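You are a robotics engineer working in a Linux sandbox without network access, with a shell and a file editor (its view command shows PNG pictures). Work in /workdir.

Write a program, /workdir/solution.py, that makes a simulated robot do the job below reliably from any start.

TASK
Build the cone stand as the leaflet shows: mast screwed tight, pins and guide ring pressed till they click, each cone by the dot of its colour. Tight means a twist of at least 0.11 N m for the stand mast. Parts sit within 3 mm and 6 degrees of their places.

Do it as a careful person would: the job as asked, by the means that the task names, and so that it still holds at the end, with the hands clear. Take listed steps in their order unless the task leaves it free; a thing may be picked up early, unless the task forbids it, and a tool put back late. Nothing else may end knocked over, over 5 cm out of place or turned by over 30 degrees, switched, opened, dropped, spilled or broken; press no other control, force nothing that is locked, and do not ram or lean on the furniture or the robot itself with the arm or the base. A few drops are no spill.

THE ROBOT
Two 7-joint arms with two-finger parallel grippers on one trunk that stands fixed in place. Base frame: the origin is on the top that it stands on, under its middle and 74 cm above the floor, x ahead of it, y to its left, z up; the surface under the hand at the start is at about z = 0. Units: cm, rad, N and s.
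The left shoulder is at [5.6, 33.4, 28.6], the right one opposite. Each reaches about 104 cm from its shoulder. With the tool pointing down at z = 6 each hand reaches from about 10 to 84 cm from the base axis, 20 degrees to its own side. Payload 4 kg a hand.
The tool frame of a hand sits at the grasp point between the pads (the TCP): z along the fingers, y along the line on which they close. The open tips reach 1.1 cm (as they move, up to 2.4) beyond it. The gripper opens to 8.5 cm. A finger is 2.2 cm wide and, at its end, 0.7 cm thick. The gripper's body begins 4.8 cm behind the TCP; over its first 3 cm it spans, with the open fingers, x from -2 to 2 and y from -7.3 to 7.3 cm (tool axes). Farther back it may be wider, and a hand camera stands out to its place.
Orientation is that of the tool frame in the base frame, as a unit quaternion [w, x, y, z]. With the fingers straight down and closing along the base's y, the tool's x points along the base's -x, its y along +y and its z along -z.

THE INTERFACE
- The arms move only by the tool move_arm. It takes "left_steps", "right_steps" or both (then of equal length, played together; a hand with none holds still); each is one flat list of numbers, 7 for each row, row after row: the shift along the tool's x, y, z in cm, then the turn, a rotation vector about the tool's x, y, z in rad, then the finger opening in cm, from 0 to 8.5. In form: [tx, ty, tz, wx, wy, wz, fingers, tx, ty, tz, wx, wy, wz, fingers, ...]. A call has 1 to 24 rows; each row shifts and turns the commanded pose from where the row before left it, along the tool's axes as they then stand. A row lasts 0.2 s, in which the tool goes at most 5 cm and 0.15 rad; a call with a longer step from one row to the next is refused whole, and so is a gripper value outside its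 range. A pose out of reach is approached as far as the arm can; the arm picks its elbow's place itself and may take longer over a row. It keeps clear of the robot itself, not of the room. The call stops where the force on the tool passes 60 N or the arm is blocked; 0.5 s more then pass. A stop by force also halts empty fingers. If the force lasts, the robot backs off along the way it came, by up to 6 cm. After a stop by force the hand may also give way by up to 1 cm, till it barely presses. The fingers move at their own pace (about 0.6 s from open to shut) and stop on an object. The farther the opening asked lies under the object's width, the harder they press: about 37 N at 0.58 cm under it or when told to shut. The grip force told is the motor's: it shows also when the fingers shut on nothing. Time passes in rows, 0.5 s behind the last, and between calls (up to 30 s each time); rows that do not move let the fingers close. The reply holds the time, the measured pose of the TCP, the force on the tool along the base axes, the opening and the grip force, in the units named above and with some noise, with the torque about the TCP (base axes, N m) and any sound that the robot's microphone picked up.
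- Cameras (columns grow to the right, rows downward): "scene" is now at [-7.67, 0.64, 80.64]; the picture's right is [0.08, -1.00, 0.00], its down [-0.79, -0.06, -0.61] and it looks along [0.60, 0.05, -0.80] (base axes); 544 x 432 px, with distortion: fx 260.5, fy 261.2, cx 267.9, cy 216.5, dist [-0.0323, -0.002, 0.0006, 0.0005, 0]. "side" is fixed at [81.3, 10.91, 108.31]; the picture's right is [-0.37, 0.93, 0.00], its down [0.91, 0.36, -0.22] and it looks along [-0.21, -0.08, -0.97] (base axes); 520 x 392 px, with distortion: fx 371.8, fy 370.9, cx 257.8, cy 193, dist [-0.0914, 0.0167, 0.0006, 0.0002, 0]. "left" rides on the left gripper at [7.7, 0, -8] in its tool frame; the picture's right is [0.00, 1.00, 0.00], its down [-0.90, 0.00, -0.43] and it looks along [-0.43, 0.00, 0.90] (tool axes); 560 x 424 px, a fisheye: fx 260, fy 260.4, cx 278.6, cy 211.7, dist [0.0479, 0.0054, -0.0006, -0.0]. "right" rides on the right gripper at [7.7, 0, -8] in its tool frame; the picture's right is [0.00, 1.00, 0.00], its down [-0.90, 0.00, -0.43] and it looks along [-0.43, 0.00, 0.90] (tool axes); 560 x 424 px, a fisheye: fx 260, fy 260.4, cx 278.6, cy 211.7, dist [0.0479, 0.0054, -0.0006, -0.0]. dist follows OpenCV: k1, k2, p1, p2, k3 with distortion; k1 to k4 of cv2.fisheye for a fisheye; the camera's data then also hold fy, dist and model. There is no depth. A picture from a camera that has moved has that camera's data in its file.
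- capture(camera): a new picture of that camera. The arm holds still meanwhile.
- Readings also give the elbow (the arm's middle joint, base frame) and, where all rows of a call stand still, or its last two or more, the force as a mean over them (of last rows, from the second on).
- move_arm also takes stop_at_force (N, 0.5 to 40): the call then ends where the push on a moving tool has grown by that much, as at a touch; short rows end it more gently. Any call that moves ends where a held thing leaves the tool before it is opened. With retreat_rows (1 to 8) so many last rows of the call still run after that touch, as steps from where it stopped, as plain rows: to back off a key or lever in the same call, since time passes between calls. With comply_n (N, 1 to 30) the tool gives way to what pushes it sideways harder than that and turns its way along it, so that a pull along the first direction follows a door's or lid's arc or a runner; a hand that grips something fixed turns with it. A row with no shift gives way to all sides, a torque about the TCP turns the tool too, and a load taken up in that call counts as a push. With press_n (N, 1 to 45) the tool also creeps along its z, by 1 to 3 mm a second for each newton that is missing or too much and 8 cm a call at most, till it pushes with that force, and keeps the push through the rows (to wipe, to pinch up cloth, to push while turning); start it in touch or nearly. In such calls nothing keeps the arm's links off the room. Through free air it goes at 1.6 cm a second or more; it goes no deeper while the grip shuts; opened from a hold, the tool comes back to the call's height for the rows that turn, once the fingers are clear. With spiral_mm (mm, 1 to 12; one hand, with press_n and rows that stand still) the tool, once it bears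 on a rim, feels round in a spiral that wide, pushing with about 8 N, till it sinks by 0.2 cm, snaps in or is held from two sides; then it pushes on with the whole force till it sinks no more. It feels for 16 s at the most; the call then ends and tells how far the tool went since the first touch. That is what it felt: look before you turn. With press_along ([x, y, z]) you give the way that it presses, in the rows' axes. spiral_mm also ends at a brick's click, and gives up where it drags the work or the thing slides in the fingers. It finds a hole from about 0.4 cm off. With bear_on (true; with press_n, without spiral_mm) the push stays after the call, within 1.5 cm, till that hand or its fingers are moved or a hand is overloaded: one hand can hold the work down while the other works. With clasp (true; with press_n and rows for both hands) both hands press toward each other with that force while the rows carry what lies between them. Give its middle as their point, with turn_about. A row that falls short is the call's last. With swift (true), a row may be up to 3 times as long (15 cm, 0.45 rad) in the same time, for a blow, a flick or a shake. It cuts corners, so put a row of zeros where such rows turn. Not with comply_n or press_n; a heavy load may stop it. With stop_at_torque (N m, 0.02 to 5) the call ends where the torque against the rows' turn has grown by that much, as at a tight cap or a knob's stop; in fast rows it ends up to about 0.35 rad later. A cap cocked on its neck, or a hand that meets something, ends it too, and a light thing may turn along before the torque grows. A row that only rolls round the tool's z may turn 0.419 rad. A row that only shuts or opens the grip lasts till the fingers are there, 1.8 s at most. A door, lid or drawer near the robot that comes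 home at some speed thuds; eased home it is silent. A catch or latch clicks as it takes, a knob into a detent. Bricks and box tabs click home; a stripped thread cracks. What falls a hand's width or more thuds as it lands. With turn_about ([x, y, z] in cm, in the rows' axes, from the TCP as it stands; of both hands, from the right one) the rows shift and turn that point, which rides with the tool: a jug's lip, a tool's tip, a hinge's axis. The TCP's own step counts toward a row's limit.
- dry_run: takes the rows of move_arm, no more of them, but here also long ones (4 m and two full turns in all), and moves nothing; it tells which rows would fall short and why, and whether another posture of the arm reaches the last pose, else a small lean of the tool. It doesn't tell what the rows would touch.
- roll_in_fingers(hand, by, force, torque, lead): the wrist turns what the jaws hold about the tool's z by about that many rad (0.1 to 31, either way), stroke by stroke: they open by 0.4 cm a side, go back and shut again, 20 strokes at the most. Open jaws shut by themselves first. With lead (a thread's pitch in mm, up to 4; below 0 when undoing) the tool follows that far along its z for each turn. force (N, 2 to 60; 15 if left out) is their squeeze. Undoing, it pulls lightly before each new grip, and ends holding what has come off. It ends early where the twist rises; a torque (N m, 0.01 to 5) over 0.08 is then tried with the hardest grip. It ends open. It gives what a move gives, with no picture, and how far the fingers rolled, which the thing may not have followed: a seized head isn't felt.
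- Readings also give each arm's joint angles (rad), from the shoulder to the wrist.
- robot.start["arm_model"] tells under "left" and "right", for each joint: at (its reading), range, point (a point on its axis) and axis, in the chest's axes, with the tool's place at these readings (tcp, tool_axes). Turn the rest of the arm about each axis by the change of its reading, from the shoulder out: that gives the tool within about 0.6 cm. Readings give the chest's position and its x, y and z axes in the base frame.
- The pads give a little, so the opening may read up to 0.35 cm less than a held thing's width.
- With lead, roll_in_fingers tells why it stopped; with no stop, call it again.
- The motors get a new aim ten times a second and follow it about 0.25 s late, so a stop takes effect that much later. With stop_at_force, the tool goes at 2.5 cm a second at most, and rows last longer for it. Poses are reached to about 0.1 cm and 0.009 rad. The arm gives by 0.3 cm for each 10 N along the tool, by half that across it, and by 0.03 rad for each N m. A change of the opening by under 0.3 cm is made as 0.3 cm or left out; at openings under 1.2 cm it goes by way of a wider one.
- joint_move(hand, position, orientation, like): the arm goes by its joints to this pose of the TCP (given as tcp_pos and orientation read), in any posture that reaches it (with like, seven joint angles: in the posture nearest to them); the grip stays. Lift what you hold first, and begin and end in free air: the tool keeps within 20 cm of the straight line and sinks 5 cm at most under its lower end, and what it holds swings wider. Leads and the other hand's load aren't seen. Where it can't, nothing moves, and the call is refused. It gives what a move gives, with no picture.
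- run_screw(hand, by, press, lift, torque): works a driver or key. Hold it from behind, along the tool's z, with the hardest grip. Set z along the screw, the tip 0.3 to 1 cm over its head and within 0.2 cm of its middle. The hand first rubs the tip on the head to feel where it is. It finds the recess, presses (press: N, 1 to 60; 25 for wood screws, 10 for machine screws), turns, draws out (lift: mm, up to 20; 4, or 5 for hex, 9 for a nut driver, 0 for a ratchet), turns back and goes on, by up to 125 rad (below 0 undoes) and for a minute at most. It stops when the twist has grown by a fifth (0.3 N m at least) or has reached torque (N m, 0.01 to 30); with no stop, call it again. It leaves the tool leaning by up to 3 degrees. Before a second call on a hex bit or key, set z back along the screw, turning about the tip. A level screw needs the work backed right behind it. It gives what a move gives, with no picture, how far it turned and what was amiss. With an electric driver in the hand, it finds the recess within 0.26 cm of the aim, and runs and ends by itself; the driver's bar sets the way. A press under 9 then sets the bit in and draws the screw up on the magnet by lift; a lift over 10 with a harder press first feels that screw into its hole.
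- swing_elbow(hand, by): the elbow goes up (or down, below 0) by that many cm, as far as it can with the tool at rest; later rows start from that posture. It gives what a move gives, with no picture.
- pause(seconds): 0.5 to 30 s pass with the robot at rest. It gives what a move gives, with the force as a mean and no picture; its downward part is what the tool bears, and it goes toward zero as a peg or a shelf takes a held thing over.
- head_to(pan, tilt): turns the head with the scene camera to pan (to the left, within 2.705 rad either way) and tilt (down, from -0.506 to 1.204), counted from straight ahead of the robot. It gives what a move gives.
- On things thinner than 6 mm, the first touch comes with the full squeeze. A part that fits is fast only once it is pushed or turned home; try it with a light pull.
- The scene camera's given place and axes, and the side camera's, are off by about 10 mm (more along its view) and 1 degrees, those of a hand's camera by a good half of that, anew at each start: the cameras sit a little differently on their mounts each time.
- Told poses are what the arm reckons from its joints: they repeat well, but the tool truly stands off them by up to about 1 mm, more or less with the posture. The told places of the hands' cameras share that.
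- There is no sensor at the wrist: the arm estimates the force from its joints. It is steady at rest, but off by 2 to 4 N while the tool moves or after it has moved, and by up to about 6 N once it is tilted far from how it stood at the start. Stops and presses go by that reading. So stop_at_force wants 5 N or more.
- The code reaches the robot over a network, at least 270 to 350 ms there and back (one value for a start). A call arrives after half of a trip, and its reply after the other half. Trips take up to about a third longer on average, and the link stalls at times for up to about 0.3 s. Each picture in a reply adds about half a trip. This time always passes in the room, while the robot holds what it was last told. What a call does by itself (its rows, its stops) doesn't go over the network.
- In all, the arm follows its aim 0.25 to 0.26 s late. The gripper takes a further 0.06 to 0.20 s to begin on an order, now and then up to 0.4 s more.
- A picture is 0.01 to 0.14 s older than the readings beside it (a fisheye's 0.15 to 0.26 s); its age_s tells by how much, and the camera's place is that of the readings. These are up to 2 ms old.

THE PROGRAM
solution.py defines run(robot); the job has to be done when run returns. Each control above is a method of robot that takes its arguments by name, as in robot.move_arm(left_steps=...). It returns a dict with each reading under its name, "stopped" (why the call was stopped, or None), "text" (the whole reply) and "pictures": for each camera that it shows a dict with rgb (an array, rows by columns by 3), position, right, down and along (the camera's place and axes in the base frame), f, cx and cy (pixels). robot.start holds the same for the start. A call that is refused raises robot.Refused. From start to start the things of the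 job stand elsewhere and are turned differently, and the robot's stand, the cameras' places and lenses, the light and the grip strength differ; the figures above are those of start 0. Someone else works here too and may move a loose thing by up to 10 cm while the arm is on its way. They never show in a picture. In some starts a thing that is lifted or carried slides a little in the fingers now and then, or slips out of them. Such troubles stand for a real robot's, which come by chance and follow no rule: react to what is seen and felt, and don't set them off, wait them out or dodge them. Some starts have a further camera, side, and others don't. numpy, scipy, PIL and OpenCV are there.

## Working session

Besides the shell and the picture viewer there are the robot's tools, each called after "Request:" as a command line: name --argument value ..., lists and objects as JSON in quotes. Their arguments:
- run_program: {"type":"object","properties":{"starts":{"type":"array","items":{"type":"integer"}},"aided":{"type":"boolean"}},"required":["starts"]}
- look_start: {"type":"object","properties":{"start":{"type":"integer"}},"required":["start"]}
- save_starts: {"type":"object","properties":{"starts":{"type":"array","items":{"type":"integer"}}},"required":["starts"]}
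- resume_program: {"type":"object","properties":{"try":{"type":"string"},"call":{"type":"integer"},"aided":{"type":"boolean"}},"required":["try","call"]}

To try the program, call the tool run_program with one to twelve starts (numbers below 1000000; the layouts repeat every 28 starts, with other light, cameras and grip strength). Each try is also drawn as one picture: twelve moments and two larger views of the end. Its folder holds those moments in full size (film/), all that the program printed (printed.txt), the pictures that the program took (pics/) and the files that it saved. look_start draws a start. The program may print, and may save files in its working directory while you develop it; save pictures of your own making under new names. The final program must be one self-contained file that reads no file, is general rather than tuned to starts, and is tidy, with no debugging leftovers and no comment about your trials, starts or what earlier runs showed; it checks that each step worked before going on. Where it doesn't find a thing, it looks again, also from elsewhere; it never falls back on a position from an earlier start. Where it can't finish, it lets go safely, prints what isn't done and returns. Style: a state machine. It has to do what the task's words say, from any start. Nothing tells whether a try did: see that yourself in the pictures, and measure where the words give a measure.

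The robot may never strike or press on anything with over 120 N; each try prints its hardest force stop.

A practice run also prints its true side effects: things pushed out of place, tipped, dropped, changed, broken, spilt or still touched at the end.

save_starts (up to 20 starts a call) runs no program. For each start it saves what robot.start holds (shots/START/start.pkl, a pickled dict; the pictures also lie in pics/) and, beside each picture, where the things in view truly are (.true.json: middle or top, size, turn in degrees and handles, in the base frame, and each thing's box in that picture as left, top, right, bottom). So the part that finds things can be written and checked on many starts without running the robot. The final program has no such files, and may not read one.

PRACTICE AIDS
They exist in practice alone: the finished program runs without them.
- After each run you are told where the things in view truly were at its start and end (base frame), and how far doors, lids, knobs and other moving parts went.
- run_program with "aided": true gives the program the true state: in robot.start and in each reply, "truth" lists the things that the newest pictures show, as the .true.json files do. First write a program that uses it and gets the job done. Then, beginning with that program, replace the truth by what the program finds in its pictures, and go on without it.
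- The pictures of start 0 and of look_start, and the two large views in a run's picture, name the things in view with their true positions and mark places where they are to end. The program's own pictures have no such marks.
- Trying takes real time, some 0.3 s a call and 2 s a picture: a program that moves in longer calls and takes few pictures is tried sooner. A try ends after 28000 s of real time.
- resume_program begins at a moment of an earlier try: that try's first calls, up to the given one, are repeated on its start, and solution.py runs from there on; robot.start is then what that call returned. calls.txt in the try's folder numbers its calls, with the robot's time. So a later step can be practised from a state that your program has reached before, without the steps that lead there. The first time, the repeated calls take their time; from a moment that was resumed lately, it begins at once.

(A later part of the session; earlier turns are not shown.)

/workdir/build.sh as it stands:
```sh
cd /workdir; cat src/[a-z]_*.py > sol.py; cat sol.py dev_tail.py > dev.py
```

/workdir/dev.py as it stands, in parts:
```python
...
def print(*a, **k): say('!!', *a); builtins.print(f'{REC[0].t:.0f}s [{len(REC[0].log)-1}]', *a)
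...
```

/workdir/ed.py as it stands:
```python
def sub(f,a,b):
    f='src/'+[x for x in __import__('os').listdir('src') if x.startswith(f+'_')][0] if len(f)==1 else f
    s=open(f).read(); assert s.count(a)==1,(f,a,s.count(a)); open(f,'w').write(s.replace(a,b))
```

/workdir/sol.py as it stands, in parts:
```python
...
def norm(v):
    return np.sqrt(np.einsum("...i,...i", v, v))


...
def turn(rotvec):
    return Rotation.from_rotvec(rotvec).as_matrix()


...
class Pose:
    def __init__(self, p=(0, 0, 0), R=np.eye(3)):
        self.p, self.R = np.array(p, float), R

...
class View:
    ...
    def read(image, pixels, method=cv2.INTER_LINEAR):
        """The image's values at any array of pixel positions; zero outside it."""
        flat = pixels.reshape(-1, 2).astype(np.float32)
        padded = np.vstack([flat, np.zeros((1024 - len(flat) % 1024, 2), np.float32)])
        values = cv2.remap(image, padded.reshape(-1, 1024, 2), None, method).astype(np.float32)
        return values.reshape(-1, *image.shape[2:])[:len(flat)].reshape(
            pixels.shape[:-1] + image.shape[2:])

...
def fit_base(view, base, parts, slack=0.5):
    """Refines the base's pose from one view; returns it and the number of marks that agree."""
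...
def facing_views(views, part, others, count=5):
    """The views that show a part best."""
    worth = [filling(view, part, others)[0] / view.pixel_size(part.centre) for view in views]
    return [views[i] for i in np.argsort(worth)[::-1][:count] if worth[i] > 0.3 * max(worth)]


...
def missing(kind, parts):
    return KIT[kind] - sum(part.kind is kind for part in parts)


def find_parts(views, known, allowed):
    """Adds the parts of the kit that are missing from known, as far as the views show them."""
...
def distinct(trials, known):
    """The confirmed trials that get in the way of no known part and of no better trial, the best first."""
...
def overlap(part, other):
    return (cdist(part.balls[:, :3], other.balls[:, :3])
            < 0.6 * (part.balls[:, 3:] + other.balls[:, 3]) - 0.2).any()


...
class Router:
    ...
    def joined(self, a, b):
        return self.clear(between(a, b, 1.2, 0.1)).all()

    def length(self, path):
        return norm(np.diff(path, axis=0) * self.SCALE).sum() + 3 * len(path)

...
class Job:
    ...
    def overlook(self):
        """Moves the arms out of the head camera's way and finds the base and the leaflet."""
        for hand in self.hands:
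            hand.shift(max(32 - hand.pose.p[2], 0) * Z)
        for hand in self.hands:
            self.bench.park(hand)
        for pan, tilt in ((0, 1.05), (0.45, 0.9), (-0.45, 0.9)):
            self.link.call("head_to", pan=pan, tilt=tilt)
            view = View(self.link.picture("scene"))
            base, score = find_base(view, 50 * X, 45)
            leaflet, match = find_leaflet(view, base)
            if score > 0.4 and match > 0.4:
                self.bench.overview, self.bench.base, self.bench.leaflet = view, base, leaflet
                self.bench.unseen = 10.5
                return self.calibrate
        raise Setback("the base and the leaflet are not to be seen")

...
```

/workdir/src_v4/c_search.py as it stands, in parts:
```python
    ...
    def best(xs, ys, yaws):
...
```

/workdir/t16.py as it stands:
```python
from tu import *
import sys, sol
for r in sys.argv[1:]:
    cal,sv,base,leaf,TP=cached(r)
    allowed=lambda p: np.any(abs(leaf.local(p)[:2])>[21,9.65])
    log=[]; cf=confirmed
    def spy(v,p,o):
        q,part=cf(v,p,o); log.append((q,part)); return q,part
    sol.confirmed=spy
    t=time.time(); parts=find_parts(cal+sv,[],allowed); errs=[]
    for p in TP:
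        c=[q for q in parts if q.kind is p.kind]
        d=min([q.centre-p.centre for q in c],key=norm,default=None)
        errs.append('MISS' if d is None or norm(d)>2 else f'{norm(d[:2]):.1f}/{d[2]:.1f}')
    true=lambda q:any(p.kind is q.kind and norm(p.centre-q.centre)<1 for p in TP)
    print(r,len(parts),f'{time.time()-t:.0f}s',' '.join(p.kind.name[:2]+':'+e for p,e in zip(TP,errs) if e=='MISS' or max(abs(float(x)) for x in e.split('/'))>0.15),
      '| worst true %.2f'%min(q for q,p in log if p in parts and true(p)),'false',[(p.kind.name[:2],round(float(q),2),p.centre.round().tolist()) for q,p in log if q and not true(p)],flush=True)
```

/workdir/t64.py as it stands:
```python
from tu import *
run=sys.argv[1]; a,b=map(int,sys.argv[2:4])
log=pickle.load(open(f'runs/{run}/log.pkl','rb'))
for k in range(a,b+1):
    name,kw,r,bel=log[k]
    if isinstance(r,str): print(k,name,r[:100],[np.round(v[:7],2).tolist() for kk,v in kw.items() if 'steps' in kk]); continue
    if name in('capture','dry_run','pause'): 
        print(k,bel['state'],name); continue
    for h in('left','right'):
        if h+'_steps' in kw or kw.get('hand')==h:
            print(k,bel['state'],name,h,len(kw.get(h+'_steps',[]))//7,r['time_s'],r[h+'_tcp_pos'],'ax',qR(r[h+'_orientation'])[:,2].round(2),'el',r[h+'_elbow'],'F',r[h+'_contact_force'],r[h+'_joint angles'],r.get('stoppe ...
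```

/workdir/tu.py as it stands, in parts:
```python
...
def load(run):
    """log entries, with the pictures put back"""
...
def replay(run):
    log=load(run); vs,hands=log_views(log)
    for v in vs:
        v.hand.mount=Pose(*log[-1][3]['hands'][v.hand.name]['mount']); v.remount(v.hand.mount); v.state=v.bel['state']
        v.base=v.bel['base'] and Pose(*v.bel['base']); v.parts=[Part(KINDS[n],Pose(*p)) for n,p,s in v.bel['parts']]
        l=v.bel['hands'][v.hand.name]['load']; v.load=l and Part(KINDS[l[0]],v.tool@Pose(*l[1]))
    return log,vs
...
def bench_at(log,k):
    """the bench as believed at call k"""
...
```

```bash
cd /workdir && export OMP_NUM_THREADS=1 OPENBLAS_NUM_THREADS=1; python t64.py 030_start150 328 343 | cut -c1-200; cat > t76.py <<'E'
from tu import *
run,ks=sys.argv[1],list(map(int,sys.argv[2:]))
log=pickle.load(open(f'runs/{run}/log.pkl','rb'))
for k in ks:
    name,kw,r,bel=log[k]
    if name=='move_arm':
        h='left' if 'left_steps' in kw else 'right'; P=Pose(*bel['hands'][h]['tool']); print(k,P.p.round(1),end=' ')
        for row in np.reshape(kw[h+'_steps'],(-1,7)): P=P@Pose(row[:3],turn(row[3:6])); print(P.p.round(1),end=' ')
        print()
    else:
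        t=r.get('truth'); t=t if isinstance(t,list) else t['things']
        print(k,[(x['name'],x['centre'],x.get('tilt'),x.get('yaw')) for x in t if any(n in x['name'] for n in('pin','tray','ring','base'))])
E
python t76.py 030_start150 331 337 339 340 342
```

```text
328 approach dry_run
329 approach move_arm left 19 712.2 [47.96, 42.53, 13.09] ax [ 0. -0. -1.] el [23.8, 56.72, 58.5] F [0.8, -1.2, -0.6] [-0.895, 0.794, -1.105, 1.799, 0.805, 1.079, 1.056]  
330 approach pause
331 approach capture
332 grasp move_arm left 1 715.4 [48.15, 42.58, 13.11] ax [-0. -0. -1.] el [24.0, 56.7, 58.41] F [1.4, -1.1, -0.7] [-0.892, 0.798, -1.103, 1.792, 0.806, 1.084, 1.065]  
333 grasp move_arm left 16 719.4 [48.14, 42.59, 5.24] ax [-0. -0. -1.] el [27.81, 57.5, 55.0] F [0.4, 0.6, 1.0] [-0.819, 0.904, -0.96, 1.866, 0.948, 0.913, 0.962]  
334 grasp move_arm left 1 720.5 [48.12, 42.62, 5.13] ax [-0. -0. -1.] el [27.81, 57.5, 55.0] F [0.5, -0.4, 1.0] [-0.819, 0.906, -0.958, 1.868, 0.949, 0.909, 0.96]  
335 grasp move_arm left 1 721.5 [48.14, 42.49, 5.16] ax [-0. -0. -1.] el [27.9, 57.38, 54.99] F [1.0, -0.7, 1.4] [-0.815, 0.906, -0.958, 1.869, 0.949, 0.909, 0.958]  
336 grasp move_arm left 2 723.1 [48.14, 42.5, 5.17] ax [-0. -0. -1.] el [27.9, 57.38, 54.99] F [1.1, -0.6, 1.5] [-0.817, 0.906, -0.958, 1.868, 0.949, 0.909, 0.958]  
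337 grasp move_arm left 5 724.9 [48.11, 42.52, 10.21] ax [ 0. -0. -1.] el [25.29, 56.91, 57.3] F [1.7, -0.5, -0.6] [-0.866, 0.833, -1.049, 1.827, 0.853, 1.014, 1.028]  
338 carry dry_run
339 carry move_arm left 24 730.9 [46.76, 11.65, 8.43] ax [-0.    0.02 -1.  ] el [29.7, 24.2, 62.22] F [1.3, 3.8, 2.1] [0.377, 0.648, -0.169, 1.754, 0.169, 0.768, -2.08]  
340 carry move_arm left 2 732.1 [46.84, 10.25, 8.49] ax [ 0.  0. -1.] el [29.49, 23.49, 62.2] F [-0.1, 5.9, 1.0] [0.405, 0.649, -0.157, 1.744, 0.145, 0.757, -2.218]  
341 examine pause
342 examine capture
343 recover move_arm left 6 736.2 [46.84, 10.02, 10.93] ax [ 0.   -0.01 -1.  ] el [28.29, 24.43, 63.19] F [1.5, 0.1, -1.2] [0.391, 0.606, -0.171, 1.724, 0.124, 0.81, -2.194]  
331 [('cone stand base', [51.8, 5.2, 1.7], 0, 90.0), ('spool pin', [56.8, 0.2, 5.0], 1, -30.0), ('spool pin', [33.0, 30.0, 0.6], 93, -87.0), ('spool pin', [48.1, 42.5, 5.2], 0, 0.0), ('spool pin', [56.8, 10.2, 5.0], 0, 1.0), ('guide ring', [50.0, 27.5, 1.8], 0, 0.0), ('stand parts tray', [53.5, 32.0, 1.0], 0, 90.0)]
337 [48.1 42.5  5.2] [48.1 42.5  6.2] [48.1 42.5  7.2] [48.1 42.5  8.2] [48.1 42.5  9.2] [48.1 42.5 10.2] 
339 [48.1 42.5 10.2] [48.1 41.2 10.1] [48.  39.9 10.1] [48.  38.6 10. ] [47.9 37.3  9.9] [47.9 36.   9.9] [47.8 34.8  9.8] [47.8 33.5  9.7] [47.7 32.2  9.6] [47.7 30.9  9.6] [47.6 29.6  9.5] [47.6 28.3  9.4] [47.5 27.   9.4] [47.5 25.7  9.3] [47.4 24.4  9.2] [47.3 23.1  9.2] [47.3 21.8  9.1] [47.2 20.5  9. ] [47.2 19.2  8.9] [47.1 17.9  8.9] [47.1 16.6  8.8] [47.  15.3  8.7] [47.  14.   8.7] [46.9 12.8  8.6] [46.9 11.5  8.5] 
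340 [46.8 11.6  8.4] [46.8 10.2  8.5] [46.8 10.2  8.5] 
342 [('cone stand base', [52.1, 3.2, 1.7], 0, 94.0), ('spool pin', [57.3, -1.5, 5.0], 1, -27.0), ('spool pin', [33.0, 30.0, 0.6], 93, -87.0), ('spool pin', [46.8, 11.2, 4.6], 27, -164.0), ('spool pin', [56.8, 8.5, 5.0], 0, 4.0), ('guide ring', [47.6, 19.6, 1.8], 0, 11.0), ('stand parts tray', [52.2, 28.3, 1.0], 0, 93.0)]
```

```bash
cd /workdir && awk 'length>120{print FILENAME": "FNR": "length}' src/*.py; python - <<'E'
import ast,re,collections
src=open('sol.py').read(); t=ast.parse(src)
defs=[]
for n in ast.walk(t):
    if isinstance(n,(ast.FunctionDef,ast.ClassDef)): defs.append(n.name)
    if isinstance(n,ast.Attribute) and isinstance(n.ctx,ast.Store): defs.append(n.attr)
for n in t.body:
    if isinstance(n,ast.Assign):
        defs+=[x.id for tg in n.targets for x in ast.walk(tg) if isinstance(x,ast.Name)]
    if isinstance(n,(ast.Import,ast.ImportFrom)): defs+=[(a.asname or a.name) for a in n.names]
loads=collections.Counter([n.id for n in ast.walk(t) if isinstance(n,ast.Name) and isinstance(n.ctx,ast.Load)]+[n.attr for n in ast.walk(t) if isinstance(n,ast.Attribute) and isinstance(n.ctx,ast.Load)])
print('unused:',sorted({d for d in defs if not loads[d] and not d.startswith('__')}))
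for f in ast.walk(t):
    if isinstance(f,ast.FunctionDef):
        st={n.id for n in ast.walk(f) if isinstance(n,ast.Name) and isinstance(n.ctx,ast.Store)}|{a.arg for a in f.args.args}
        ld={n.id for n in ast.walk(f) if isinstance(n,ast.Name) and isinstance(n.ctx,ast.Load)}
        u=st-ld-{'_','self'}
        if u: print(f.name,'unused locals',u)
# default parameters never passed
calls=collections.defaultdict(list)
for n in ast.walk(t):
    if isinstance(n,ast.Call): calls[getattr(n.func,'attr',getattr(n.func,'id',None))].append(n)
for f in ast.walk(t):
    if isinstance(f,ast.FunctionDef) and f.args.defaults and f.name!='__init__':
        names=[a.arg for a in f.args.args if a.arg!='self']
        for a in names[-len(f.args.defaults):]:
            i=names.index(a)
            if not any(len(c.args)>i or any(k.arg==a for k in c.keywords) for c in calls[f.name]): print(f.name,'default never overridden:',a)
E
grep -n -i "open(\|pickle\|truth\|start [0-9]\|trial\|debug\|TODO\|sleep" sol.py | cut -c1-140; grep -c "" sol.py
```

```text
unused: []
fit_base default never overridden: slack
fit_part default never overridden: windows
facing_views default never overridden: count
860:        wanted, trials = missing(kind, parts), []
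864:            trials = distinct(trials + [(quality, part)], parts)[:wanted]
865:            if len(trials) == wanted and trials[-1][0] > 0.68:
867:        parts += [part for _, part in trials]
871:def distinct(trials, known):
872:    """The confirmed trials that get in the way of no known part and of no better trial, the best first."""
874:    for quality, part in sorted(trials, key=lambda trial: -trial[0]):
875:        if quality and not any(overlap(part, other) for other in known + [trial[1] for trial in kept]):
1132:            trial = path[:i + 1] + [a] * bool(s > 0) + [b] * bool(t < 1) + path[j + 1:]
1133:            if i < j and self.length(trial) < self.length(path) - 0.3 and self.joined(a, b):
1134:                path = trial
2381
```

```bash
cd /workdir && export OMP_NUM_THREADS=1 OPENBLAS_NUM_THREADS=1; python - <<'E'
from ed import sub
sub('b','def fit_base(view, base, parts, slack=0.5):','def fit_base(view, base, parts):')
sub('b','for window in (slack, 0.3):\n        marks','for window in (0.5, 0.3):\n        marks')
sub('b','frame=np.eye(3), windows=(7, 4, 2.5, 2)):','frame=np.eye(3)):')
sub('b','    for window in windows:\n','    for window in (7, 4, 2.5, 2):\n')
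sub('c','def facing_views(views, part, others, count=5):\n    """The views that show a part best."""','def facing_views(views, part, others):\n    """The five views that show a part best."""')
sub('c','[::-1][:count] if worth','[::-1][:5] if worth')
sub('c','''        wanted, trials = missing(kind, parts), []''','''        wanted, finds = missing(kind, parts), []''')
sub('c','''            trials = distinct(trials + [(quality, part)], parts)[:wanted]
            if len(trials) == wanted and trials[-1][0] > 0.68:
                break
        parts += [part for _, part in trials]''','''            finds = distinct(finds + [(quality, part)], parts)[:wanted]
            if len(finds) == wanted and finds[-1][0] > 0.68:
                break
        parts += [part for _, part in finds]''')
sub('c','''def distinct(trials, known):
    """The confirmed trials that get in the way of no known part and of no better trial, the best first."""
    kept = []
    for quality, part in sorted(trials, key=lambda trial: -trial[0]):
        if quality and not any(overlap(part, other) for other in known + [trial[1] for trial in kept]):''','''def distinct(finds, known):
    """The confirmed finds that get in the way of no known part and of no better find, the best first."""
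    kept = []
    for quality, part in sorted(finds, key=lambda find: -find[0]):
        if quality and not any(overlap(part, other) for other in known + [find[1] for find in kept]):''')
sub('d','''            trial = path[:i + 1]''','''            shortcut = path[:i + 1]''')
sub('d','''self.length(trial) < self.length(path) - 0.3 and self.joined(a, b):
                path = trial''','''self.length(shortcut) < self.length(path) - 0.3 and self.joined(a, b):
                path = shortcut''')
E
sh build.sh; python -c "import sol" && grep -n "trial\|windows\|\bcount\]" sol.py; python t16.py 0 8 2>&1 | tail -5 | cut -c1-200; python t73.py 030_start159 640 645 2>&1 | tail -3 | cut -c1-160; cp -r src src_v9; cp sol.py solution.py; md5sum solution.py
```

```text
    log=load(run); vs,hands=log_views(log); th=true_things(s)
  File "/workdir/tu.py", line 92, in load
    log=pickle.load(open(f'runs/{run}/log.pkl','rb')); pics=[x for x in pics_of(run) if x[0]>0]
                    ~~~~^^^^^^^^^^^^^^^^^^^^^^^^^^^^
FileNotFoundError: [Errno 2] No such file or directory: 'runs/014_start0/log.pkl'
640 survey left min gap 5.0 at [49.1 15.4 24. ] start 5.0
642 survey marks 2 [('yellow cone', [0.86, 1.0], np.float64(0.7)), ('red cone', [0.54, 0.87], np.float64(0.75)), ('green cone', [0.29, 1.0], np.float64(0.86)), 
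644 survey left min gap 5.0 at [50.3 28.7 24.5] start 5.0
5b5c674cbfc92e3db4fce6e690a632bf  solution.py
```

```bash
cd /workdir && export OMP_NUM_THREADS=1 OPENBLAS_NUM_THREADS=1; python - <<'E'
from tu import *
log,vs=replay('030_start159')
k=next(i for i,e in enumerate(log) if e[3] and e[3]['state']=='approach')
b=bench_at(log,k); found=find_parts([v for v in vs if v.k<k and v.state in('calibrate','survey')],[],b.beside_leaflet)
print(len(found),max(min(norm(p.centre-q.centre) for q in b.parts if q.kind is p.kind) for p in found))
E
cmp sol.py solution.py && echo same
```

```text
14 0.0
same
```

Request:
run_program --starts '[160,161,162,163,164,165,166,167,7001,7003,7008,7016]' --aided false

```text
start 160: the program ran to its end; ended at 1133 s after 572 calls; force stops 0; side effects: none; picture: runs/031_start160/film.png
truly, at the start (base frame, cm): cone stand base middle [57.7, 2.6, 1.7], turned -179.0 degrees; cone holder middle [61.2, -37.4, 2.6], turned -111.0 degrees; red rayon cone middle [48.7, -23.6, 5.5], turned 89.0 degrees; cone holder middle [62.0, -28.8, 2.6], turned 101.0 degrees; yellow rayon cone middle [44.8, -37.1, 5.5], turned -119.0 degrees; cone holder middle [60.9, -21.7, 2.6], turned 137.0 degrees; green rayon cone middle [51.5, -15.7, 5.5], turned -96.0 degrees; cone holder middle [59.5, -14.6, 2.6], turned 0.0 degrees; blue rayon cone middle [49.0, -29.9, 5.5], turned 0.0 degrees; spool pin middle [57.3, 41.7, 5.2], turned -8.0 degrees; spool pin middle [53.1, 42.4, 5.2], turned -8.0 degrees; spool pin middle [49.0, 43.0, 5.2], turned -8.0 degrees; spool pin middle [44.8, 43.6, 5.2], turned -8.0 degrees; stand mast middle [61.6, 29.6, 2.1], turned 172.0 degrees; guide ring middle [47.5, 29.7, 1.8], turned 122.0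 degrees; cone tray middle [53.5, -26.0, 0.5], turned 90.0 degrees
truly, at the end (base frame, cm): cone stand base middle [57.4, 2.8, 1.7], turned -178.0 degrees; cone holder middle [62.6, -2.1, 4.2], turned -94.0 degrees; red rayon cone middle [62.3, 8.0, 7.4], turned 75.0 degrees; cone holder middle [52.4, 7.7, 4.2], turned -108.0 degrees; yellow rayon cone middle [52.3, 7.8, 7.4], turned 78.0 degrees; cone holder middle [62.3, 7.9, 4.2], turned 109.0 degrees; green rayon cone middle [52.7, -2.3, 7.4], turned -19.0 degrees; cone holder middle [52.7, -2.3, 4.2], turned -73.0 degrees; blue rayon cone middle [62.6, -2.0, 7.4], turned -148.0 degrees; spool pin middle [62.3, 8.0, 5.0], turned 9.0 degrees; spool pin middle [52.6, -2.3, 5.0], turned -8.0 degrees; spool pin middle [52.3, 7.7, 5.0], turned 100.0 degrees; spool pin middle [62.6, -2.0, 5.0], turned -80.0 degrees; stand mast middle [57.4, 2.8, 12.9], turned -8.0 degrees; guide ring middle [57.4, 2.8, 23.6], turned 92.0 degrees; pink daisy t-shirt middle [30.4, -51.3, 3.2], its own corners (two of the hem, then the upper outer ends) [[30.0, -43.4, 0.1], [30.8, -50.6, 0.1], [20.6, -56.2, 0.1], [38.1, -45.8, 0.1]], the middle of its top edge [28.2, -59.7, 0.5], 21% lying open
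The cone stand is built.

start 161: the program ran to its end; ended at 1242 s after 597 calls; force stops 0; side effects: none; picture: runs/031_start161/film.png
truly, at the start (base frame, cm): cone stand base middle [52.1, -7.7, 1.7], turned 88.0 degrees; cone holder middle [58.3, -48.3, 2.6], turned 142.0 degrees; red rayon cone middle [47.0, -33.8, 5.5], turned -160.0 degrees; cone holder middle [60.5, -39.5, 2.6], turned 6.0 degrees; yellow rayon cone middle [51.0, -48.5, 5.5], turned 6.0 degrees; cone holder middle [56.9, -32.7, 2.6], turned -125.0 degrees; green rayon cone middle [50.6, -24.9, 5.5], turned 82.0 degrees; cone holder middle [58.5, -22.5, 2.6], turned -173.0 degrees; blue rayon cone middle [52.4, -41.0, 5.5], turned 4.0 degrees; spool pin middle [55.9, 31.9, 5.2], turned 1.0 degrees; spool pin middle [51.7, 31.8, 5.2], turned 1.0 degrees; spool pin middle [47.5, 31.7, 5.2], turned 1.0 degrees; spool pin middle [43.3, 31.6, 5.2], turned 1.0 degrees; stand mast middle [62.1, 20.6, 2.1], turned 1.0 degrees; guide ring middle [51.0, 12.9, 1.8], turned -7.0 degrees; stand parts tray middle [53.1, 21.3, 1.0], turned 91.0 degrees
truly, at the end (base frame, cm): cone stand base middle [52.0, -7.6, 1.7], turned 87.0 degrees; cone holder middle [47.2, -2.3, 4.2], turned -130.0 degrees; red rayon cone middle [56.7, -12.9, 7.4], turned -88.0 degrees; cone holder middle [57.3, -2.9, 4.2], turned 109.0 degrees; yellow rayon cone middle [57.3, -2.9, 7.4], turned -72.0 degrees; cone holder middle [46.7, -12.4, 4.2], turned 127.0 degrees; green rayon cone middle [47.1, -2.2, 7.4], turned 169.0 degrees; cone holder middle [56.7, -12.9, 4.2], turned 139.0 degrees; blue rayon cone middle [46.7, -12.5, 7.4], turned -164.0 degrees; spool pin middle [46.7,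 -12.3, 5.0], turned -61.0 degrees; spool pin middle [57.2, -2.9, 5.0], turned -2.0 degrees; spool pin middle [47.2, -2.3, 5.0], turned 178.0 degrees; stand mast middle [52.0, -7.6, 12.9], turned -21.0 degrees; guide ring middle [52.0, -7.6, 23.6], turned -3.0 degrees; pink daisy t-shirt middle [30.4, -61.3, 3.2], its own corners (two of the hem, then the upper outer ends) [[30.0, -53.4, 0.1], [30.8, -60.6, 0.1], [20.6, -66.2, 0.1], [38.1, -55.8, 0.1]], the middle of its top edge [28.2, -69.7, 0.5], 21% lying open
The cone stand is built.

start 162: the program ran to its end; ended at 1286 s after 613 calls; force stops 0; side effects: none; picture: runs/031_start162/film.png
truly, at the start (base frame, cm): cone stand base middle [55.7, -8.4, 1.7], turned -100.0 degrees; cone holder middle [60.1, -47.3, 2.6], turned -16.0 degrees; red rayon cone middle [52.7, -32.8, 5.5], turned -161.0 degrees; cone holder middle [58.8, -41.1, 2.6], turned -2.0 degrees; yellow rayon cone middle [52.8, -50.3, 5.5], turned 111.0 degrees; cone holder middle [62.5, -34.8, 2.6], turned 74.0 degrees; green rayon cone middle [51.7, -24.5, 5.5], turned -42.0 degrees; cone holder middle [59.3, -25.9, 2.6], turned -2.0 degrees; blue rayon cone middle [44.0, -38.9, 5.5], turned -56.0 degrees; spool pin middle [56.5, 32.5, 5.2], turned 0.0 degrees; spool pin middle [52.3, 32.5, 5.2], turned 0.0 degrees; spool pin middle [48.1, 32.5, 5.2], turned 0.0 degrees; spool pin middle [43.9, 32.5, 5.2], turned 0.0 degrees; stand mast middle [62.6, 21.1, 2.1], turned -180.0 degrees; guide ring middle [50.0, 17.5, 1.8], turned 0.0 degrees; stand parts tray middle [53.5, 22.0, 1.0], turned 90.0 degrees
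truly, at the end (base frame, cm): cone stand base middle [55.4, -8.3, 1.7], turned -100.0 degrees; cone holder middle [51.4, -2.5, 4.2], turned 58.0 degrees; red rayon cone middle [51.3, -2.5, 7.4], turned 9.0 degrees; cone holder middle [61.2, -4.3, 4.2], turned 78.0 degrees; yellow rayon cone middle [49.6, -12.3, 7.4], turned -50.0 degrees; cone holder middle [59.4, -14.1, 4.2], turned 101.0 degrees; green rayon cone middle [59.3, -14.0, 7.4], turned 37.0 degrees; cone holder middle [49.6, -12.3, 4.2], turned -106.0 degrees; blue rayon cone middle [61.1, -4.3, 7.4], turned 38.0 degrees; spool pin middle [51.4, -2.4, 5.0], turned 80.0 degrees; spool pin middle [49.6, -12.3, 5.0], turned -10.0 degrees; spool pin middle [61.2, -4.2, 5.0], turned 79.0 degrees; spool pin middle [59.5, -14.1, 5.0], turned 20.0 degrees; stand mast middle [55.4, -8.3, 12.9], turned -20.0 degrees; guide ring middle [55.4, -8.3, 23.6], turned -100.0 degrees; pink daisy t-shirt middle [30.4, -61.3, 3.2], its own corners (two of the hem, then the upper outer ends) [[30.0, -53.4, 0.1], [30.8, -60.6, 0.1], [20.6, -66.2, 0.1], [38.1, -55.8, 0.1]], the middle of its top edge [28.2, -69.7, 0.5], 21% lying open
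approach: the holder is not where it was
The cone stand is built.

start 163: the program ran to its end; ended at 1281 s after 610 calls; force stops 0; side effects: none; picture: runs/031_start163/film.png
truly, at the start (base frame, cm): cone stand base middle [47.3, -6.2, 1.7], turned 134.0 degrees; cone holder middle [83.8, -23.8, 2.6], turned 58.0 degrees; red rayon cone middle [63.8, -23.4, 5.5], turned 46.0 degrees; cone holder middle [73.4, -23.2, 2.6], turned 34.0 degrees; yellow rayon cone middle [76.5, -31.4, 5.5], turned 62.0 degrees; cone holder middle [69.7, -16.7, 2.6], turned 160.0 degrees; green rayon cone middle [58.4, -19.0, 5.5], turned 61.0 degrees; cone holder middle [66.1, -9.9, 2.6], turned 74.0 degrees; blue rayon cone middle [69.4, -28.8, 5.5], turned 46.0 degrees; spool pin middle [25.1, 27.9, 5.2], turned 50.0 degrees; spool pin middle [22.4, 24.6, 5.2], turned 50.0 degrees; spool pin middle [19.7, 21.4, 5.2], turned 50.0 degrees; spool pin middle [17.0, 18.2, 5.2], turned 50.0 degrees; stand mast middle [37.7, 25.2, 2.1], turned -130.0 degrees; guide ring middle [32.4, 13.2, 1.8], turned 50.0 degrees; cone stand leaflet middle [21.1, -18.7, 13.3], turned 142.0 degrees
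truly, at the end (base frame, cm): cone stand base middle [47.3, -6.2, 1.7], turned 134.0 degrees; cone holder middle [40.2, -6.2, 4.2], turned -4.0 degrees; red rayon cone middle [54.3, -6.3, 7.4], turned 45.0 degrees; cone holder middle [47.4, 0.9, 4.2], turned 21.0 degrees; yellow rayon cone middle [47.3, 1.0, 7.4], turned 16.0 degrees; cone holder middle [47.2, -13.2, 4.2], turned 24.0 degrees; green rayon cone middle [40.2, -6.3, 7.4], turned -90.0 degrees; cone holder middle [54.3, -6.4, 4.2], turned 178.0 degrees; blue rayon cone middle [47.2, -13.2, 7.4], turned 15.0 degrees; spool pin middle [47.2, -13.3, 5.0], turned -176.0 degrees; spool pin middle [54.3, -6.3, 5.0], turned 52.0 degrees; spool pin middle [47.4, 0.8, 5.0], turned 50.0 degrees; spool pin middle [40.2, -6.1, 5.0], turned 4.0 degrees; stand mast middle [47.3, -6.2, 12.9], turned 110.0 degrees; guide ring middle [47.3, -6.2, 23.6], turned 45.0 degrees
approach: a guide ring nearby is not where it was
The cone stand is built.

start 164: the program ran to its end; ended at 1178 s after 582 calls; force stops 0; side effects: none; picture: runs/031_start164/film.png
truly, at the start (base frame, cm): cone stand base middle [47.5, 13.0, 1.7], turned 90.0 degrees; cone holder middle [62.5, -24.9, 2.6], turned 19.0 degrees; red rayon cone middle [44.5, -10.4, 5.5], turned 42.0 degrees; cone holder middle [59.8, -18.1, 2.6], turned 1.0 degrees; yellow rayon cone middle [53.9, -26.6, 5.5], turned -164.0 degrees; cone holder middle [59.7, -10.5, 2.6], turned 1.0 degrees; green rayon cone middle [52.8, -1.9, 5.5], turned 91.0 degrees; cone holder middle [59.6, -2.9, 2.6], turned 1.0 degrees; blue rayon cone middle [51.2, -19.1, 5.5], turned 130.0 degrees; spool pin middle [55.0, 52.2, 5.2], turned 4.0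 degrees; spool pin middle [50.8, 51.9, 5.2], turned 4.0 degrees; spool pin middle [46.6, 51.6, 5.2], turned 4.0 degrees; spool pin middle [42.4, 51.4, 5.2], turned 4.0 degrees; stand mast middle [61.8, 41.3, 2.1], turned -176.0 degrees; guide ring middle [47.8, 36.6, 1.8], turned 174.0 degrees; stand parts tray middle [52.7, 41.6, 1.0], turned 94.0 degrees
truly, at the end (base frame, cm): cone stand base middle [47.2, 13.1, 1.7], turned 89.0 degrees; cone holder middle [42.3, 18.1, 4.2], turned 138.0 degrees; red rayon cone middle [52.1, 8.1, 7.4], turned 147.0 degrees; cone holder middle [42.2, 8.1, 4.2], turned 149.0 degrees; yellow rayon cone middle [52.2, 17.9, 7.4], turned 165.0 degrees; cone holder middle [52.2, 8.1, 4.2], turned -90.0 degrees; green rayon cone middle [42.4, 18.1, 7.4], turned 120.0 degrees; cone holder middle [52.2, 18.0, 4.2], turned 33.0 degrees; blue rayon cone middle [42.1, 8.1, 7.4], turned -156.0 degrees; spool pin middle [52.3, 18.0, 5.0], turned 5.0 degrees; spool pin middle [42.2, 8.1, 5.0], turned -12.0 degrees; spool pin middle [42.3, 18.1, 5.0], turned 94.0 degrees; spool pin middle [52.2, 8.0, 5.0], turned -85.0 degrees; stand mast middle [47.2, 13.1, 12.9], turned 6.0 degrees; guide ring middle [47.2, 13.1, 23.6], turned 179.0 degrees; pink daisy t-shirt middle [30.4, -41.3, 3.2], its own corners (two of the hem, then the upper outer ends) [[30.0, -33.4, 0.1], [30.8, -40.6, 0.1], [20.6, -46.2, 0.1], [38.1, -35.8, 0.1]], the middle of its top edge [28.2, -49.7, 0.5], 21% lying open
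The cone stand is built.

start 165: the program ran to its end; ended at 1176 s after 589 calls; force stops 0; side effects: none; picture: runs/031_start165/film.png
truly, at the start (base frame, cm): cone stand base middle [48.0, 14.2, 1.7], turned 88.0 degrees; cone holder middle [59.2, -25.4, 2.6], turned 3.0 degrees; red rayon cone middle [44.1, -9.6, 5.5], turned 0.0 degrees; cone holder middle [58.8, -17.8, 2.6], turned 3.0 degrees; yellow rayon cone middle [48.8, -26.2, 5.5], turned 3.0 degrees; cone holder middle [60.0, -9.4, 2.6], turned -99.0 degrees; green rayon cone middle [47.5, -2.8, 5.5], turned 3.0 degrees; cone holder middle [58.7, -0.7, 2.6], turned 102.0 degrees; blue rayon cone middle [49.6, -19.3, 5.5], turned -12.0 degrees; spool pin middle [58.1, 52.2, 5.2], turned -2.0 degrees; spool pin middle [53.9, 52.4, 5.2], turned -2.0 degrees; spool pin middle [49.7, 52.6, 5.2], turned -2.0 degrees; spool pin middle [45.5, 52.8, 5.2], turned -2.0 degrees; stand mast middle [63.7, 40.6, 2.1], turned 178.0 degrees; guide ring middle [51.0, 37.5, 1.8], turned -2.0 degrees; stand parts tray middle [54.7, 41.9, 1.0], turned 88.0 degrees
truly, at the end (base frame, cm): cone stand base middle [48.0, 14.2, 1.7], turned 88.0 degrees; cone holder middle [43.2, 19.4, 4.2], turned 135.0 degrees; red rayon cone middle [52.8, 9.1, 7.4], turned 118.0 degrees; cone holder middle [42.8, 9.4, 4.2], turned 140.0 degrees; yellow rayon cone middle [53.1, 19.1, 7.4], turned 0.0 degrees; cone holder middle [52.8, 9.1, 4.2], turned -176.0 degrees; green rayon cone middle [43.3, 19.3, 7.4], turned 46.0 degrees; cone holder middle [53.1, 19.0, 4.2], turned -141.0 degrees; blue rayon cone middle [42.8, 9.5, 7.4], turned 150.0 degrees; spool pin middle [53.2, 19.0, 5.0], turned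 -5.0 degrees; spool pin middle [43.2, 19.4, 5.0], turned 85.0 degrees; spool pin middle [42.8, 9.4, 5.0], turned -20.0 degrees; spool pin middle [52.8, 9.0, 5.0], turned -6.0 degrees; stand mast middle [48.0, 14.2, 12.9], turned 4.0 degrees; guide ring middle [48.0, 14.2, 23.6], turned -3.0 degrees; pink daisy t-shirt middle [30.4, -41.3, 3.2], its own corners (two of the hem, then the upper outer ends) [[30.0, -33.4, 0.1], [30.8, -40.6, 0.1], [20.6, -46.2, 0.1], [38.1, -35.8, 0.1]], the middle of its top edge [28.2, -49.7, 0.5], 21% lying open
carry: the holder has left the fingers
The cone stand is built.

start 166: the program ran to its end; ended at 1229 s after 590 calls; force stops 0; side effects: none; picture: runs/031_start166/film.png
truly, at the start (base frame, cm): cone stand base middle [55.4, 1.6, 1.7], turned -87.0 degrees; cone holder middle [58.2, -38.3, 2.6], turned 68.0 degrees; red rayon cone middle [55.1, -29.5, 5.5], turned -110.0 degrees; cone holder middle [62.4, -30.1, 2.6], turned 173.0 degrees; yellow rayon cone middle [45.5, -39.3, 5.5], turned 68.0 degrees; cone holder middle [60.2, -22.7, 2.6], turned 1.0 degrees; green rayon cone middle [49.5, -15.1, 5.5], turned 1.0 degrees; cone holder middle [56.8, -15.6, 2.6], turned -10.0 degrees; blue rayon cone middle [45.3, -31.7, 5.5], turned -173.0 degrees; spool pin middle [56.5, 42.5, 5.2], turned 0.0 degrees; spool pin middle [52.3, 42.5, 5.2], turned 0.0 degrees; spool pin middle [48.1, 42.5, 5.2], turned 0.0 degrees; spool pin middle [43.9, 42.5, 5.2], turned 0.0 degrees; stand mast middle [62.6, 31.1, 2.1], turned -180.0 degrees; guide ring middle [49.1, 24.2, 1.8], turned -155.0 degrees; stand parts tray middle [53.5, 32.0, 1.0], turned 90.0 degrees
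truly, at the end (base frame, cm): cone stand base middle [55.1, 1.9, 1.7], turned -87.0 degrees; cone holder middle [60.3, -2.9, 4.2], turned 176.0 degrees; red rayon cone middle [49.9, 6.5, 7.4], turned 74.0 degrees; cone holder middle [49.9, 6.6, 4.2], turned -67.0 degrees; yellow rayon cone middle [50.3, -3.3, 7.4], turned 176.0 degrees; cone holder middle [59.8, 7.2, 4.2], turned -84.0 degrees; green rayon cone middle [60.2, -2.9, 7.4], turned 79.0 degrees; cone holder middle [50.3, -3.4, 4.2], turned -67.0 degrees; blue rayon cone middle [59.8, 7.2, 7.4], turned 160.0 degrees; spool pin middle [49.8, 6.6, 5.0], turned -177.0 degrees; spool pin middle [50.3, -3.4, 5.0], turned -119.0 degrees; spool pin middle [59.8, 7.1, 5.0], turned 3.0 degrees; stand mast middle [55.1, 1.9, 12.9], turned -6.0 degrees; guide ring middle [55.1, 1.9, 23.6], turned -87.0 degrees; pink daisy t-shirt middle [30.4, -51.3, 3.2], its own corners (two of the hem, then the upper outer ends) [[30.0, -43.4, 0.1], [30.8, -50.6, 0.1], [20.6, -56.2, 0.1], [38.1, -45.8, 0.1]], the middle of its top edge [28.2, -59.7, 0.5], 21% lying open
The cone stand is built.

start 167: the program ran to its end; ended at 1199 s after 578 calls; force stops 0; side effects: none; picture: runs/031_start167/film.png
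truly, at the start (base frame, cm): cone stand base middle [48.8, -8.0, 1.7], turned 90.0 degrees; cone holder middle [59.0, -48.6, 2.6], turned 2.0 degrees; red rayon cone middle [48.4, -34.8, 5.5], turned 84.0 degrees; cone holder middle [56.6, -41.6, 2.6], turned 31.0 degrees; yellow rayon cone middle [51.0, -50.7, 5.5], turned 37.0 degrees; cone holder middle [58.5, -33.4, 2.6], turned 2.0 degrees; green rayon cone middle [47.8, -25.8, 5.5], turned 2.0 degrees; cone holder middle [58.3, -25.8, 2.6], turned 2.0 degrees; blue rayon cone middle [45.1, -43.0, 5.5], turned -153.0 degrees; spool pin middle [56.5, 32.5, 5.2], turned 0.0 degrees; spool pin middle [52.3, 32.5, 5.2], turned 0.0 degrees; spool pin middle [48.1, 32.5, 5.2], turned 0.0 degrees; spool pin middle [43.9, 32.5, 5.2], turned 0.0 degrees; stand mast middle [62.4, 21.1, 2.1], turned 0.0 degrees; guide ring middle [49.2, 13.6, 1.8], turned 104.0 degrees; cone stand leaflet middle [21.0, -3.0, 13.3], turned 92.0 degrees
truly, at the end (base frame, cm): cone stand base middle [48.5, -7.8, 1.7], turned 90.0 degrees; cone holder middle [43.5, -2.8, 4.2], turned 47.0 degrees; red rayon cone middle [53.3, -12.8, 7.4], turned -171.0 degrees; cone holder middle [43.5, -12.7, 4.2], turned 1.0 degrees; yellow rayon cone middle [53.4, -2.7, 7.4], turned -158.0 degrees; cone holder middle [53.4, -2.8, 4.2], turned -43.0 degrees; green rayon cone middle [43.5, -2.8, 7.4], turned -178.0 degrees; cone holder middle [53.4, -12.7, 4.2], turned 49.0 degrees; blue rayon cone middle [43.5, -12.7, 7.4], turned -48.0 degrees; spool pin middle [43.5, -2.8, 5.0], turned -180.0 degrees; spool pin middle [43.5, -12.8, 5.0], turned -90.0 degrees; spool pin middle [53.5, -12.8, 5.0], turned -90.0 degrees; spool pin middle [53.5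, -2.8, 5.0], turned -30.0 degrees; stand mast middle [48.5, -7.8, 12.9], turned -17.0 degrees; guide ring middle [48.5, -7.8, 23.6], turned 180.0 degrees; pink daisy t-shirt middle [30.4, -61.3, 3.2], its own corners (two of the hem, then the upper outer ends) [[30.0, -53.4, 0.1], [30.8, -60.6, 0.1], [20.6, -66.2, 0.1], [38.1, -55.8, 0.1]], the middle of its top edge [28.2, -69.7, 0.5], 21% lying open
The cone stand is built.

start 7001: the program ran to its end; ended at 1222 s after 597 calls; force stops 0; side effects: none; picture: runs/031_start7001/film.png
truly, at the start (base frame, cm): cone stand base middle [50.5, 2.4, 1.7], turned 84.0 degrees; cone holder middle [61.2, -38.6, 2.6], turned -79.0 degrees; red rayon cone middle [48.9, -21.8, 5.5], turned -1.0 degrees; cone holder middle [59.2, -29.7, 2.6], turned -1.0 degrees; yellow rayon cone middle [48.5, -37.4, 5.5], turned -1.0 degrees; cone holder middle [54.9, -20.7, 2.6], turned -2.0 degrees; green rayon cone middle [50.1, -12.6, 5.5], turned 59.0 degrees; cone holder middle [59.5, -14.5, 2.6], turned -1.0 degrees; blue rayon cone middle [48.7, -29.6, 5.5], turned -1.0 degrees; spool pin middle [56.0, 42.8, 5.2], turned 1.0 degrees; spool pin middle [51.8, 42.7, 5.2], turned 1.0 degrees; spool pin middle [47.6, 42.7, 5.2], turned 1.0 degrees; spool pin middle [43.4, 42.6, 5.2], turned 1.0 degrees; stand mast middle [62.2, 31.4, 2.1], turned -179.0 degrees; guide ring middle [48.8, 28.3, 1.8], turned 178.0 degrees; cone tray middle [53.3, -25.8, 0.5], turned 89.0 degrees
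truly, at the end (base frame, cm): cone stand base middle [50.5, 2.4, 1.7], turned 83.0 degrees; cone holder middle [56.0, 6.8, 4.2], turned 62.0 degrees; red rayon cone middle [54.8, -3.2, 7.4], turned -98.0 degrees; cone holder middle [54.8, -3.1, 4.2], turned 21.0 degrees; yellow rayon cone middle [56.0, 6.8, 7.4], turned 172.0 degrees; cone holder middle [44.9, -2.0, 4.2], turned 153.0 degrees; green rayon cone middle [46.1, 7.9, 7.4], turned -142.0 degrees; cone holder middle [46.1, 7.9, 4.2], turned 66.0 degrees; blue rayon cone middle [44.9, -2.0, 7.4], turned 172.0 degrees; spool pin middle [44.9, -1.9, 5.0], turned -5.0 degrees; spool pin middle [46.1, 8.0, 5.0], turned 84.0 degrees; spool pin middle [54.9, -3.1, 5.0], turned -6.0 degrees; spool pin middle [56.0, 6.8, 5.0], turned -6.0 degrees; stand mast middle [50.5, 2.4, 12.9], turned -2.0 degrees; guide ring middle [50.5, 2.4, 23.6], turned 174.0 degrees; pink daisy t-shirt middle [30.4, -51.3, 3.2], its own corners (two of the hem, then the upper outer ends) [[30.0, -43.4, 0.1], [30.8, -50.6, 0.1], [20.6, -56.2, 0.1], [38.1, -45.8, 0.1]], the middle of its top edge [28.2, -59.7, 0.5], 21% lying open
The cone stand is built.

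start 7003: the program ran to its end; ended at 1210 s after 600 calls; force stops 0; side effects: none; picture: runs/031_start7003/film.png
truly, at the start (base frame, cm): cone stand base middle [59.5, -5.6, 1.7], turned -89.0 degrees; cone holder middle [55.1, -45.7, 2.6], turned -60.0 degrees; red rayon cone middle [52.9, -30.5, 5.5], turned 177.0 degrees; cone holder middle [58.5, -39.2, 2.6], turned -8.0 degrees; yellow rayon cone middle [47.0, -45.5, 5.5], turned -8.0 degrees; cone holder middle [59.5, -31.6, 2.6], turned -8.0 degrees; green rayon cone middle [50.2, -22.3, 5.5], turned -8.0 degrees; cone holder middle [58.7, -23.2, 2.6], turned 178.0 degrees; blue rayon cone middle [50.3, -37.4, 5.5], turned 88.0 degrees; spool pin middle [56.6, 33.3, 5.2], turned -3.0 degrees; spool pin middle [52.4, 33.5, 5.2], turned -3.0 degrees; spool pin middle [48.2, 33.7, 5.2], turned -3.0 degrees; spool pin middle [44.0, 33.9, 5.2], turned -3.0 degrees; stand mast middle [62.1, 21.6, 2.1], turned 177.0 degrees; guide ring middle [49.3, 18.6, 1.8], turned -3.0 degrees; cone stand leaflet middle [21.1, -3.7, 13.3], turned 106.0 degrees
truly, at the end (base frame, cm): cone stand base middle [59.5, -5.6, 1.7], turned -88.0 degrees; cone holder middle [54.7, -10.8, 4.2], turned -117.0 degrees; red rayon cone middle [54.4, -0.7, 7.4], turned -32.0 degrees; cone holder middle [64.4, -0.4, 4.2], turned -21.0 degrees; yellow rayon cone middle [54.7, -10.7, 7.4], turned 98.0 degrees; cone holder middle [54.4, -0.7, 4.2], turned 69.0 degrees; green rayon cone middle [64.6, -10.4, 7.4], turned 69.0 degrees; cone holder middle [64.6, -10.5, 4.2], turned 150.0 degrees; blue rayon cone middle [64.3, -0.4, 7.4], turned -165.0 degrees; spool pin middle [54.7, -10.7, 5.0], turned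 -153.0 degrees; spool pin middle [64.4, -0.5, 5.0], turned 88.0 degrees; spool pin middle [54.4, -0.7, 5.0], turned 178.0 degrees; spool pin middle [64.7, -10.4, 5.0], turned 29.0 degrees; stand mast middle [59.5, -5.6, 12.9], turned -8.0 degrees; guide ring middle [59.5, -5.6, 23.6], turned -89.0 degrees; pink daisy t-shirt middle [30.4, -61.3, 3.2], its own corners (two of the hem, then the upper outer ends) [[30.0, -53.4, 0.1], [30.8, -60.6, 0.1], [20.6, -66.2, 0.1], [38.1, -55.8, 0.1]], the middle of its top edge [28.2, -69.7, 0.5], 21% lying open
grasp: the right arm was stopped: stopped in row 4 (right hand): the held thing left the tool; the commanded pose is now the measured one
recover: the red cone has left the fingers
The cone stand is built.

start 7008: the program ran to its end; ended at 1250 s after 604 calls; force stops 0; side effects: none; picture: runs/031_start7008/film.png
truly, at the start (base frame, cm): cone stand base middle [49.1, -2.2, 1.7], turned 33.0 degrees; cone holder middle [22.9, -37.4, 2.6], turned -16.0 degrees; red rayon cone middle [25.5, -16.0, 5.5], turned -45.0 degrees; cone holder middle [27.4, -28.9, 2.6], turned -45.0 degrees; yellow rayon cone middle [16.2, -30.5, 5.5], turned 67.0 degrees; cone holder middle [30.9, -22.7, 2.6], turned 8.0 degrees; green rayon cone middle [31.0, -10.5, 5.5], turned -45.0 degrees; cone holder middle [37.4, -16.3, 2.6], turned -18.0 degrees; blue rayon cone middle [18.9, -18.6, 5.5], turned -128.0 degrees; spool pin middle [78.9, 24.4, 5.2], turned -50.0 degrees; spool pin middle [76.2, 27.7, 5.2], turned -50.0 degrees; spool pin middle [73.5, 30.9, 5.2], turned -50.0 degrees; spool pin middle [70.8, 34.1, 5.2], turned -50.0 degrees; stand mast middle [74.1, 12.5, 2.1], turned 130.0 degrees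; guide ring middle [64.7, 21.5, 1.8], turned -121.0 degrees; cone stand leaflet middle [32.3, 30.7, 13.3], turned 36.0 degrees
truly, at the end (base frame, cm): cone stand base middle [48.8, -2.1, 1.7], turned 32.0 degrees; cone holder middle [42.0, -0.5, 4.2], turned 92.0 degrees; red rayon cone middle [47.3, -8.9, 7.4], turned -118.0 degrees; cone holder middle [47.3, -9.0, 4.2], turned 55.0 degrees; yellow rayon cone middle [55.8, -3.7, 7.4], turned 84.0 degrees; cone holder middle [50.5, 4.7, 4.2], turned 131.0 degrees; green rayon cone middle [50.5, 4.6, 7.4], turned 122.0 degrees; cone holder middle [55.7, -3.7, 4.2], turned 90.0 degrees; blue rayon cone middle [42.0, -0.5, 7.4], turned -111.0 degrees; spool pin middle [41.9, -0.5, 5.0], turned -4.0 degrees; spool pin middle [47.3, -9.0, 5.0], turned 43.0 degrees; spool pin middle [50.4, 4.8, 5.0], turned -138.0 degrees; spool pin middle [55.7, -3.7, 5.0], turned -64.0 degrees; stand mast middle [48.8, -2.1, 12.9], turned 8.0 degrees; guide ring middle [48.8, -2.1, 23.6], turned -148.0 degrees; cone stand leaflet middle [32.3, 30.7, 13.3], turned 36.0 degrees
approach: the holder is not where it was
The cone stand is built.

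start 7016: the program ran to its end; ended at 1215 s after 608 calls; force stops 0; side effects: none; picture: runs/031_start7016/film.png
truly, at the start (base frame, cm): cone stand base middle [60.1, 3.2, 1.7], turned -162.0 degrees; cone holder middle [59.5, -37.4, 2.6], turned 0.0 degrees; red rayon cone middle [49.0, -22.1, 5.5], turned 0.0 degrees; cone holder middle [57.6, -30.6, 2.6], turned -158.0 degrees; yellow rayon cone middle [45.8, -37.6, 5.5], turned 59.0 degrees; cone holder middle [55.8, -22.6, 2.6], turned 179.0 degrees; green rayon cone middle [50.3, -12.9, 5.5], turned 88.0 degrees; cone holder middle [59.5, -14.6, 2.6], turned 0.0 degrees; blue rayon cone middle [45.9, -29.0, 5.5], turned -97.0 degrees; spool pin middle [55.2, 43.1, 5.2], turned -3.0 degrees; spool pin middle [51.0, 43.3, 5.2], turned -3.0 degrees; spool pin middle [46.8, 43.6, 5.2], turned -3.0 degrees; spool pin middle [42.6, 43.8, 5.2], turned -3.0 degrees; stand mast middle [60.6, 31.3, 2.1], turned 177.0 degrees; guide ring middle [47.9, 28.5, 1.8], turned -3.0 degrees; cone tray middle [53.5, -26.0, 0.5], turned 90.0 degrees
truly, at the end (base frame, cm): cone stand base middle [59.7, 3.4, 1.7], turned -162.0 degrees; cone holder middle [56.5, -2.9, 4.2], turned 33.0 degrees; red rayon cone middle [62.9, 9.7, 7.4], turned 3.0 degrees; cone holder middle [66.0, 0.1, 4.2], turned -167.0 degrees; yellow rayon cone middle [53.4, 6.6, 7.4], turned -87.0 degrees; cone holder middle [53.3, 6.6, 4.2], turned -48.0 degrees; green rayon cone middle [56.6, -2.9, 7.4], turned 91.0 degrees; cone holder middle [62.9, 9.7, 4.2], turned -26.0 degrees; blue rayon cone middle [66.0, 0.0, 7.4], turned 100.0 degrees; spool pin middle [53.4, 6.6, 5.0], turned -61.0 degrees; spool pin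 middle [56.5, -2.9, 5.0], turned -75.0 degrees; spool pin middle [66.0, 0.2, 5.0], turned -11.0 degrees; spool pin middle [62.9, 9.7, 5.0], turned -16.0 degrees; stand mast middle [59.7, 3.4, 12.9], turned -3.0 degrees; guide ring middle [59.7, 3.4, 23.6], turned 18.0 degrees; pink daisy t-shirt middle [30.4, -51.3, 3.2], its own corners (two of the hem, then the upper outer ends) [[30.0, -43.4, 0.1], [30.8, -50.6, 0.1], [20.6, -56.2, 0.1], [38.1, -45.8, 0.1]], the middle of its top edge [28.2, -59.7, 0.5], 21% lying open
The cone stand is built.
```

```bash
cd /workdir; cmp sol.py solution.py && cmp solution.py runs/031_start7016/solution.py && echo "same file"; ls runs/031_start160; grep -n "roll_in" runs/031_start160/calls.txt | cut -c1-260; head -5 runs/031_start160/calls.txt | cut -c1-200; grep -c -i "snap\|click" runs/031_start*/calls.txt; grep -A3 "roll_in_fingers" runs/029_start149/dev.txt | grep roll_in | cut -c1-260
```

```text
same file
calls.txt
film
film.png
pics
printed.txt
solution.py
172:172 312.1 s roll_in_fingers
176:176 346.6 s roll_in_fingers
180:180 381.2 s roll_in_fingers
184:184 409.0 s roll_in_fingers
188:188 423.8 s roll_in_fingers
1 1.2 s move_arm
2 2.7 s move_arm
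3 3.0 s dry_run
4 8.8 s move_arm
5 11.0 s move_arm
runs/031_start160/calls.txt:0
runs/031_start161/calls.txt:0
runs/031_start162/calls.txt:0
runs/031_start163/calls.txt:0
runs/031_start164/calls.txt:0
runs/031_start165/calls.txt:0
runs/031_start166/calls.txt:0
runs/031_start167/calls.txt:0
runs/031_start7001/calls.txt:0
runs/031_start7003/calls.txt:0
runs/031_start7008/calls.txt:0
runs/031_start7016/calls.txt:0
      [173] roll_in_fingers    rolled 6.493
      [178] roll_in_fingers    rolled 6.493
      [182] roll_in_fingers    rolled 6.493
      [187] roll_in_fingers  the twist at the wrist rose to the torque asked for  rolled 3.578
      [191] roll_in_fingers  the twist at the wrist rose to the torque asked for  rolled 0.035
```

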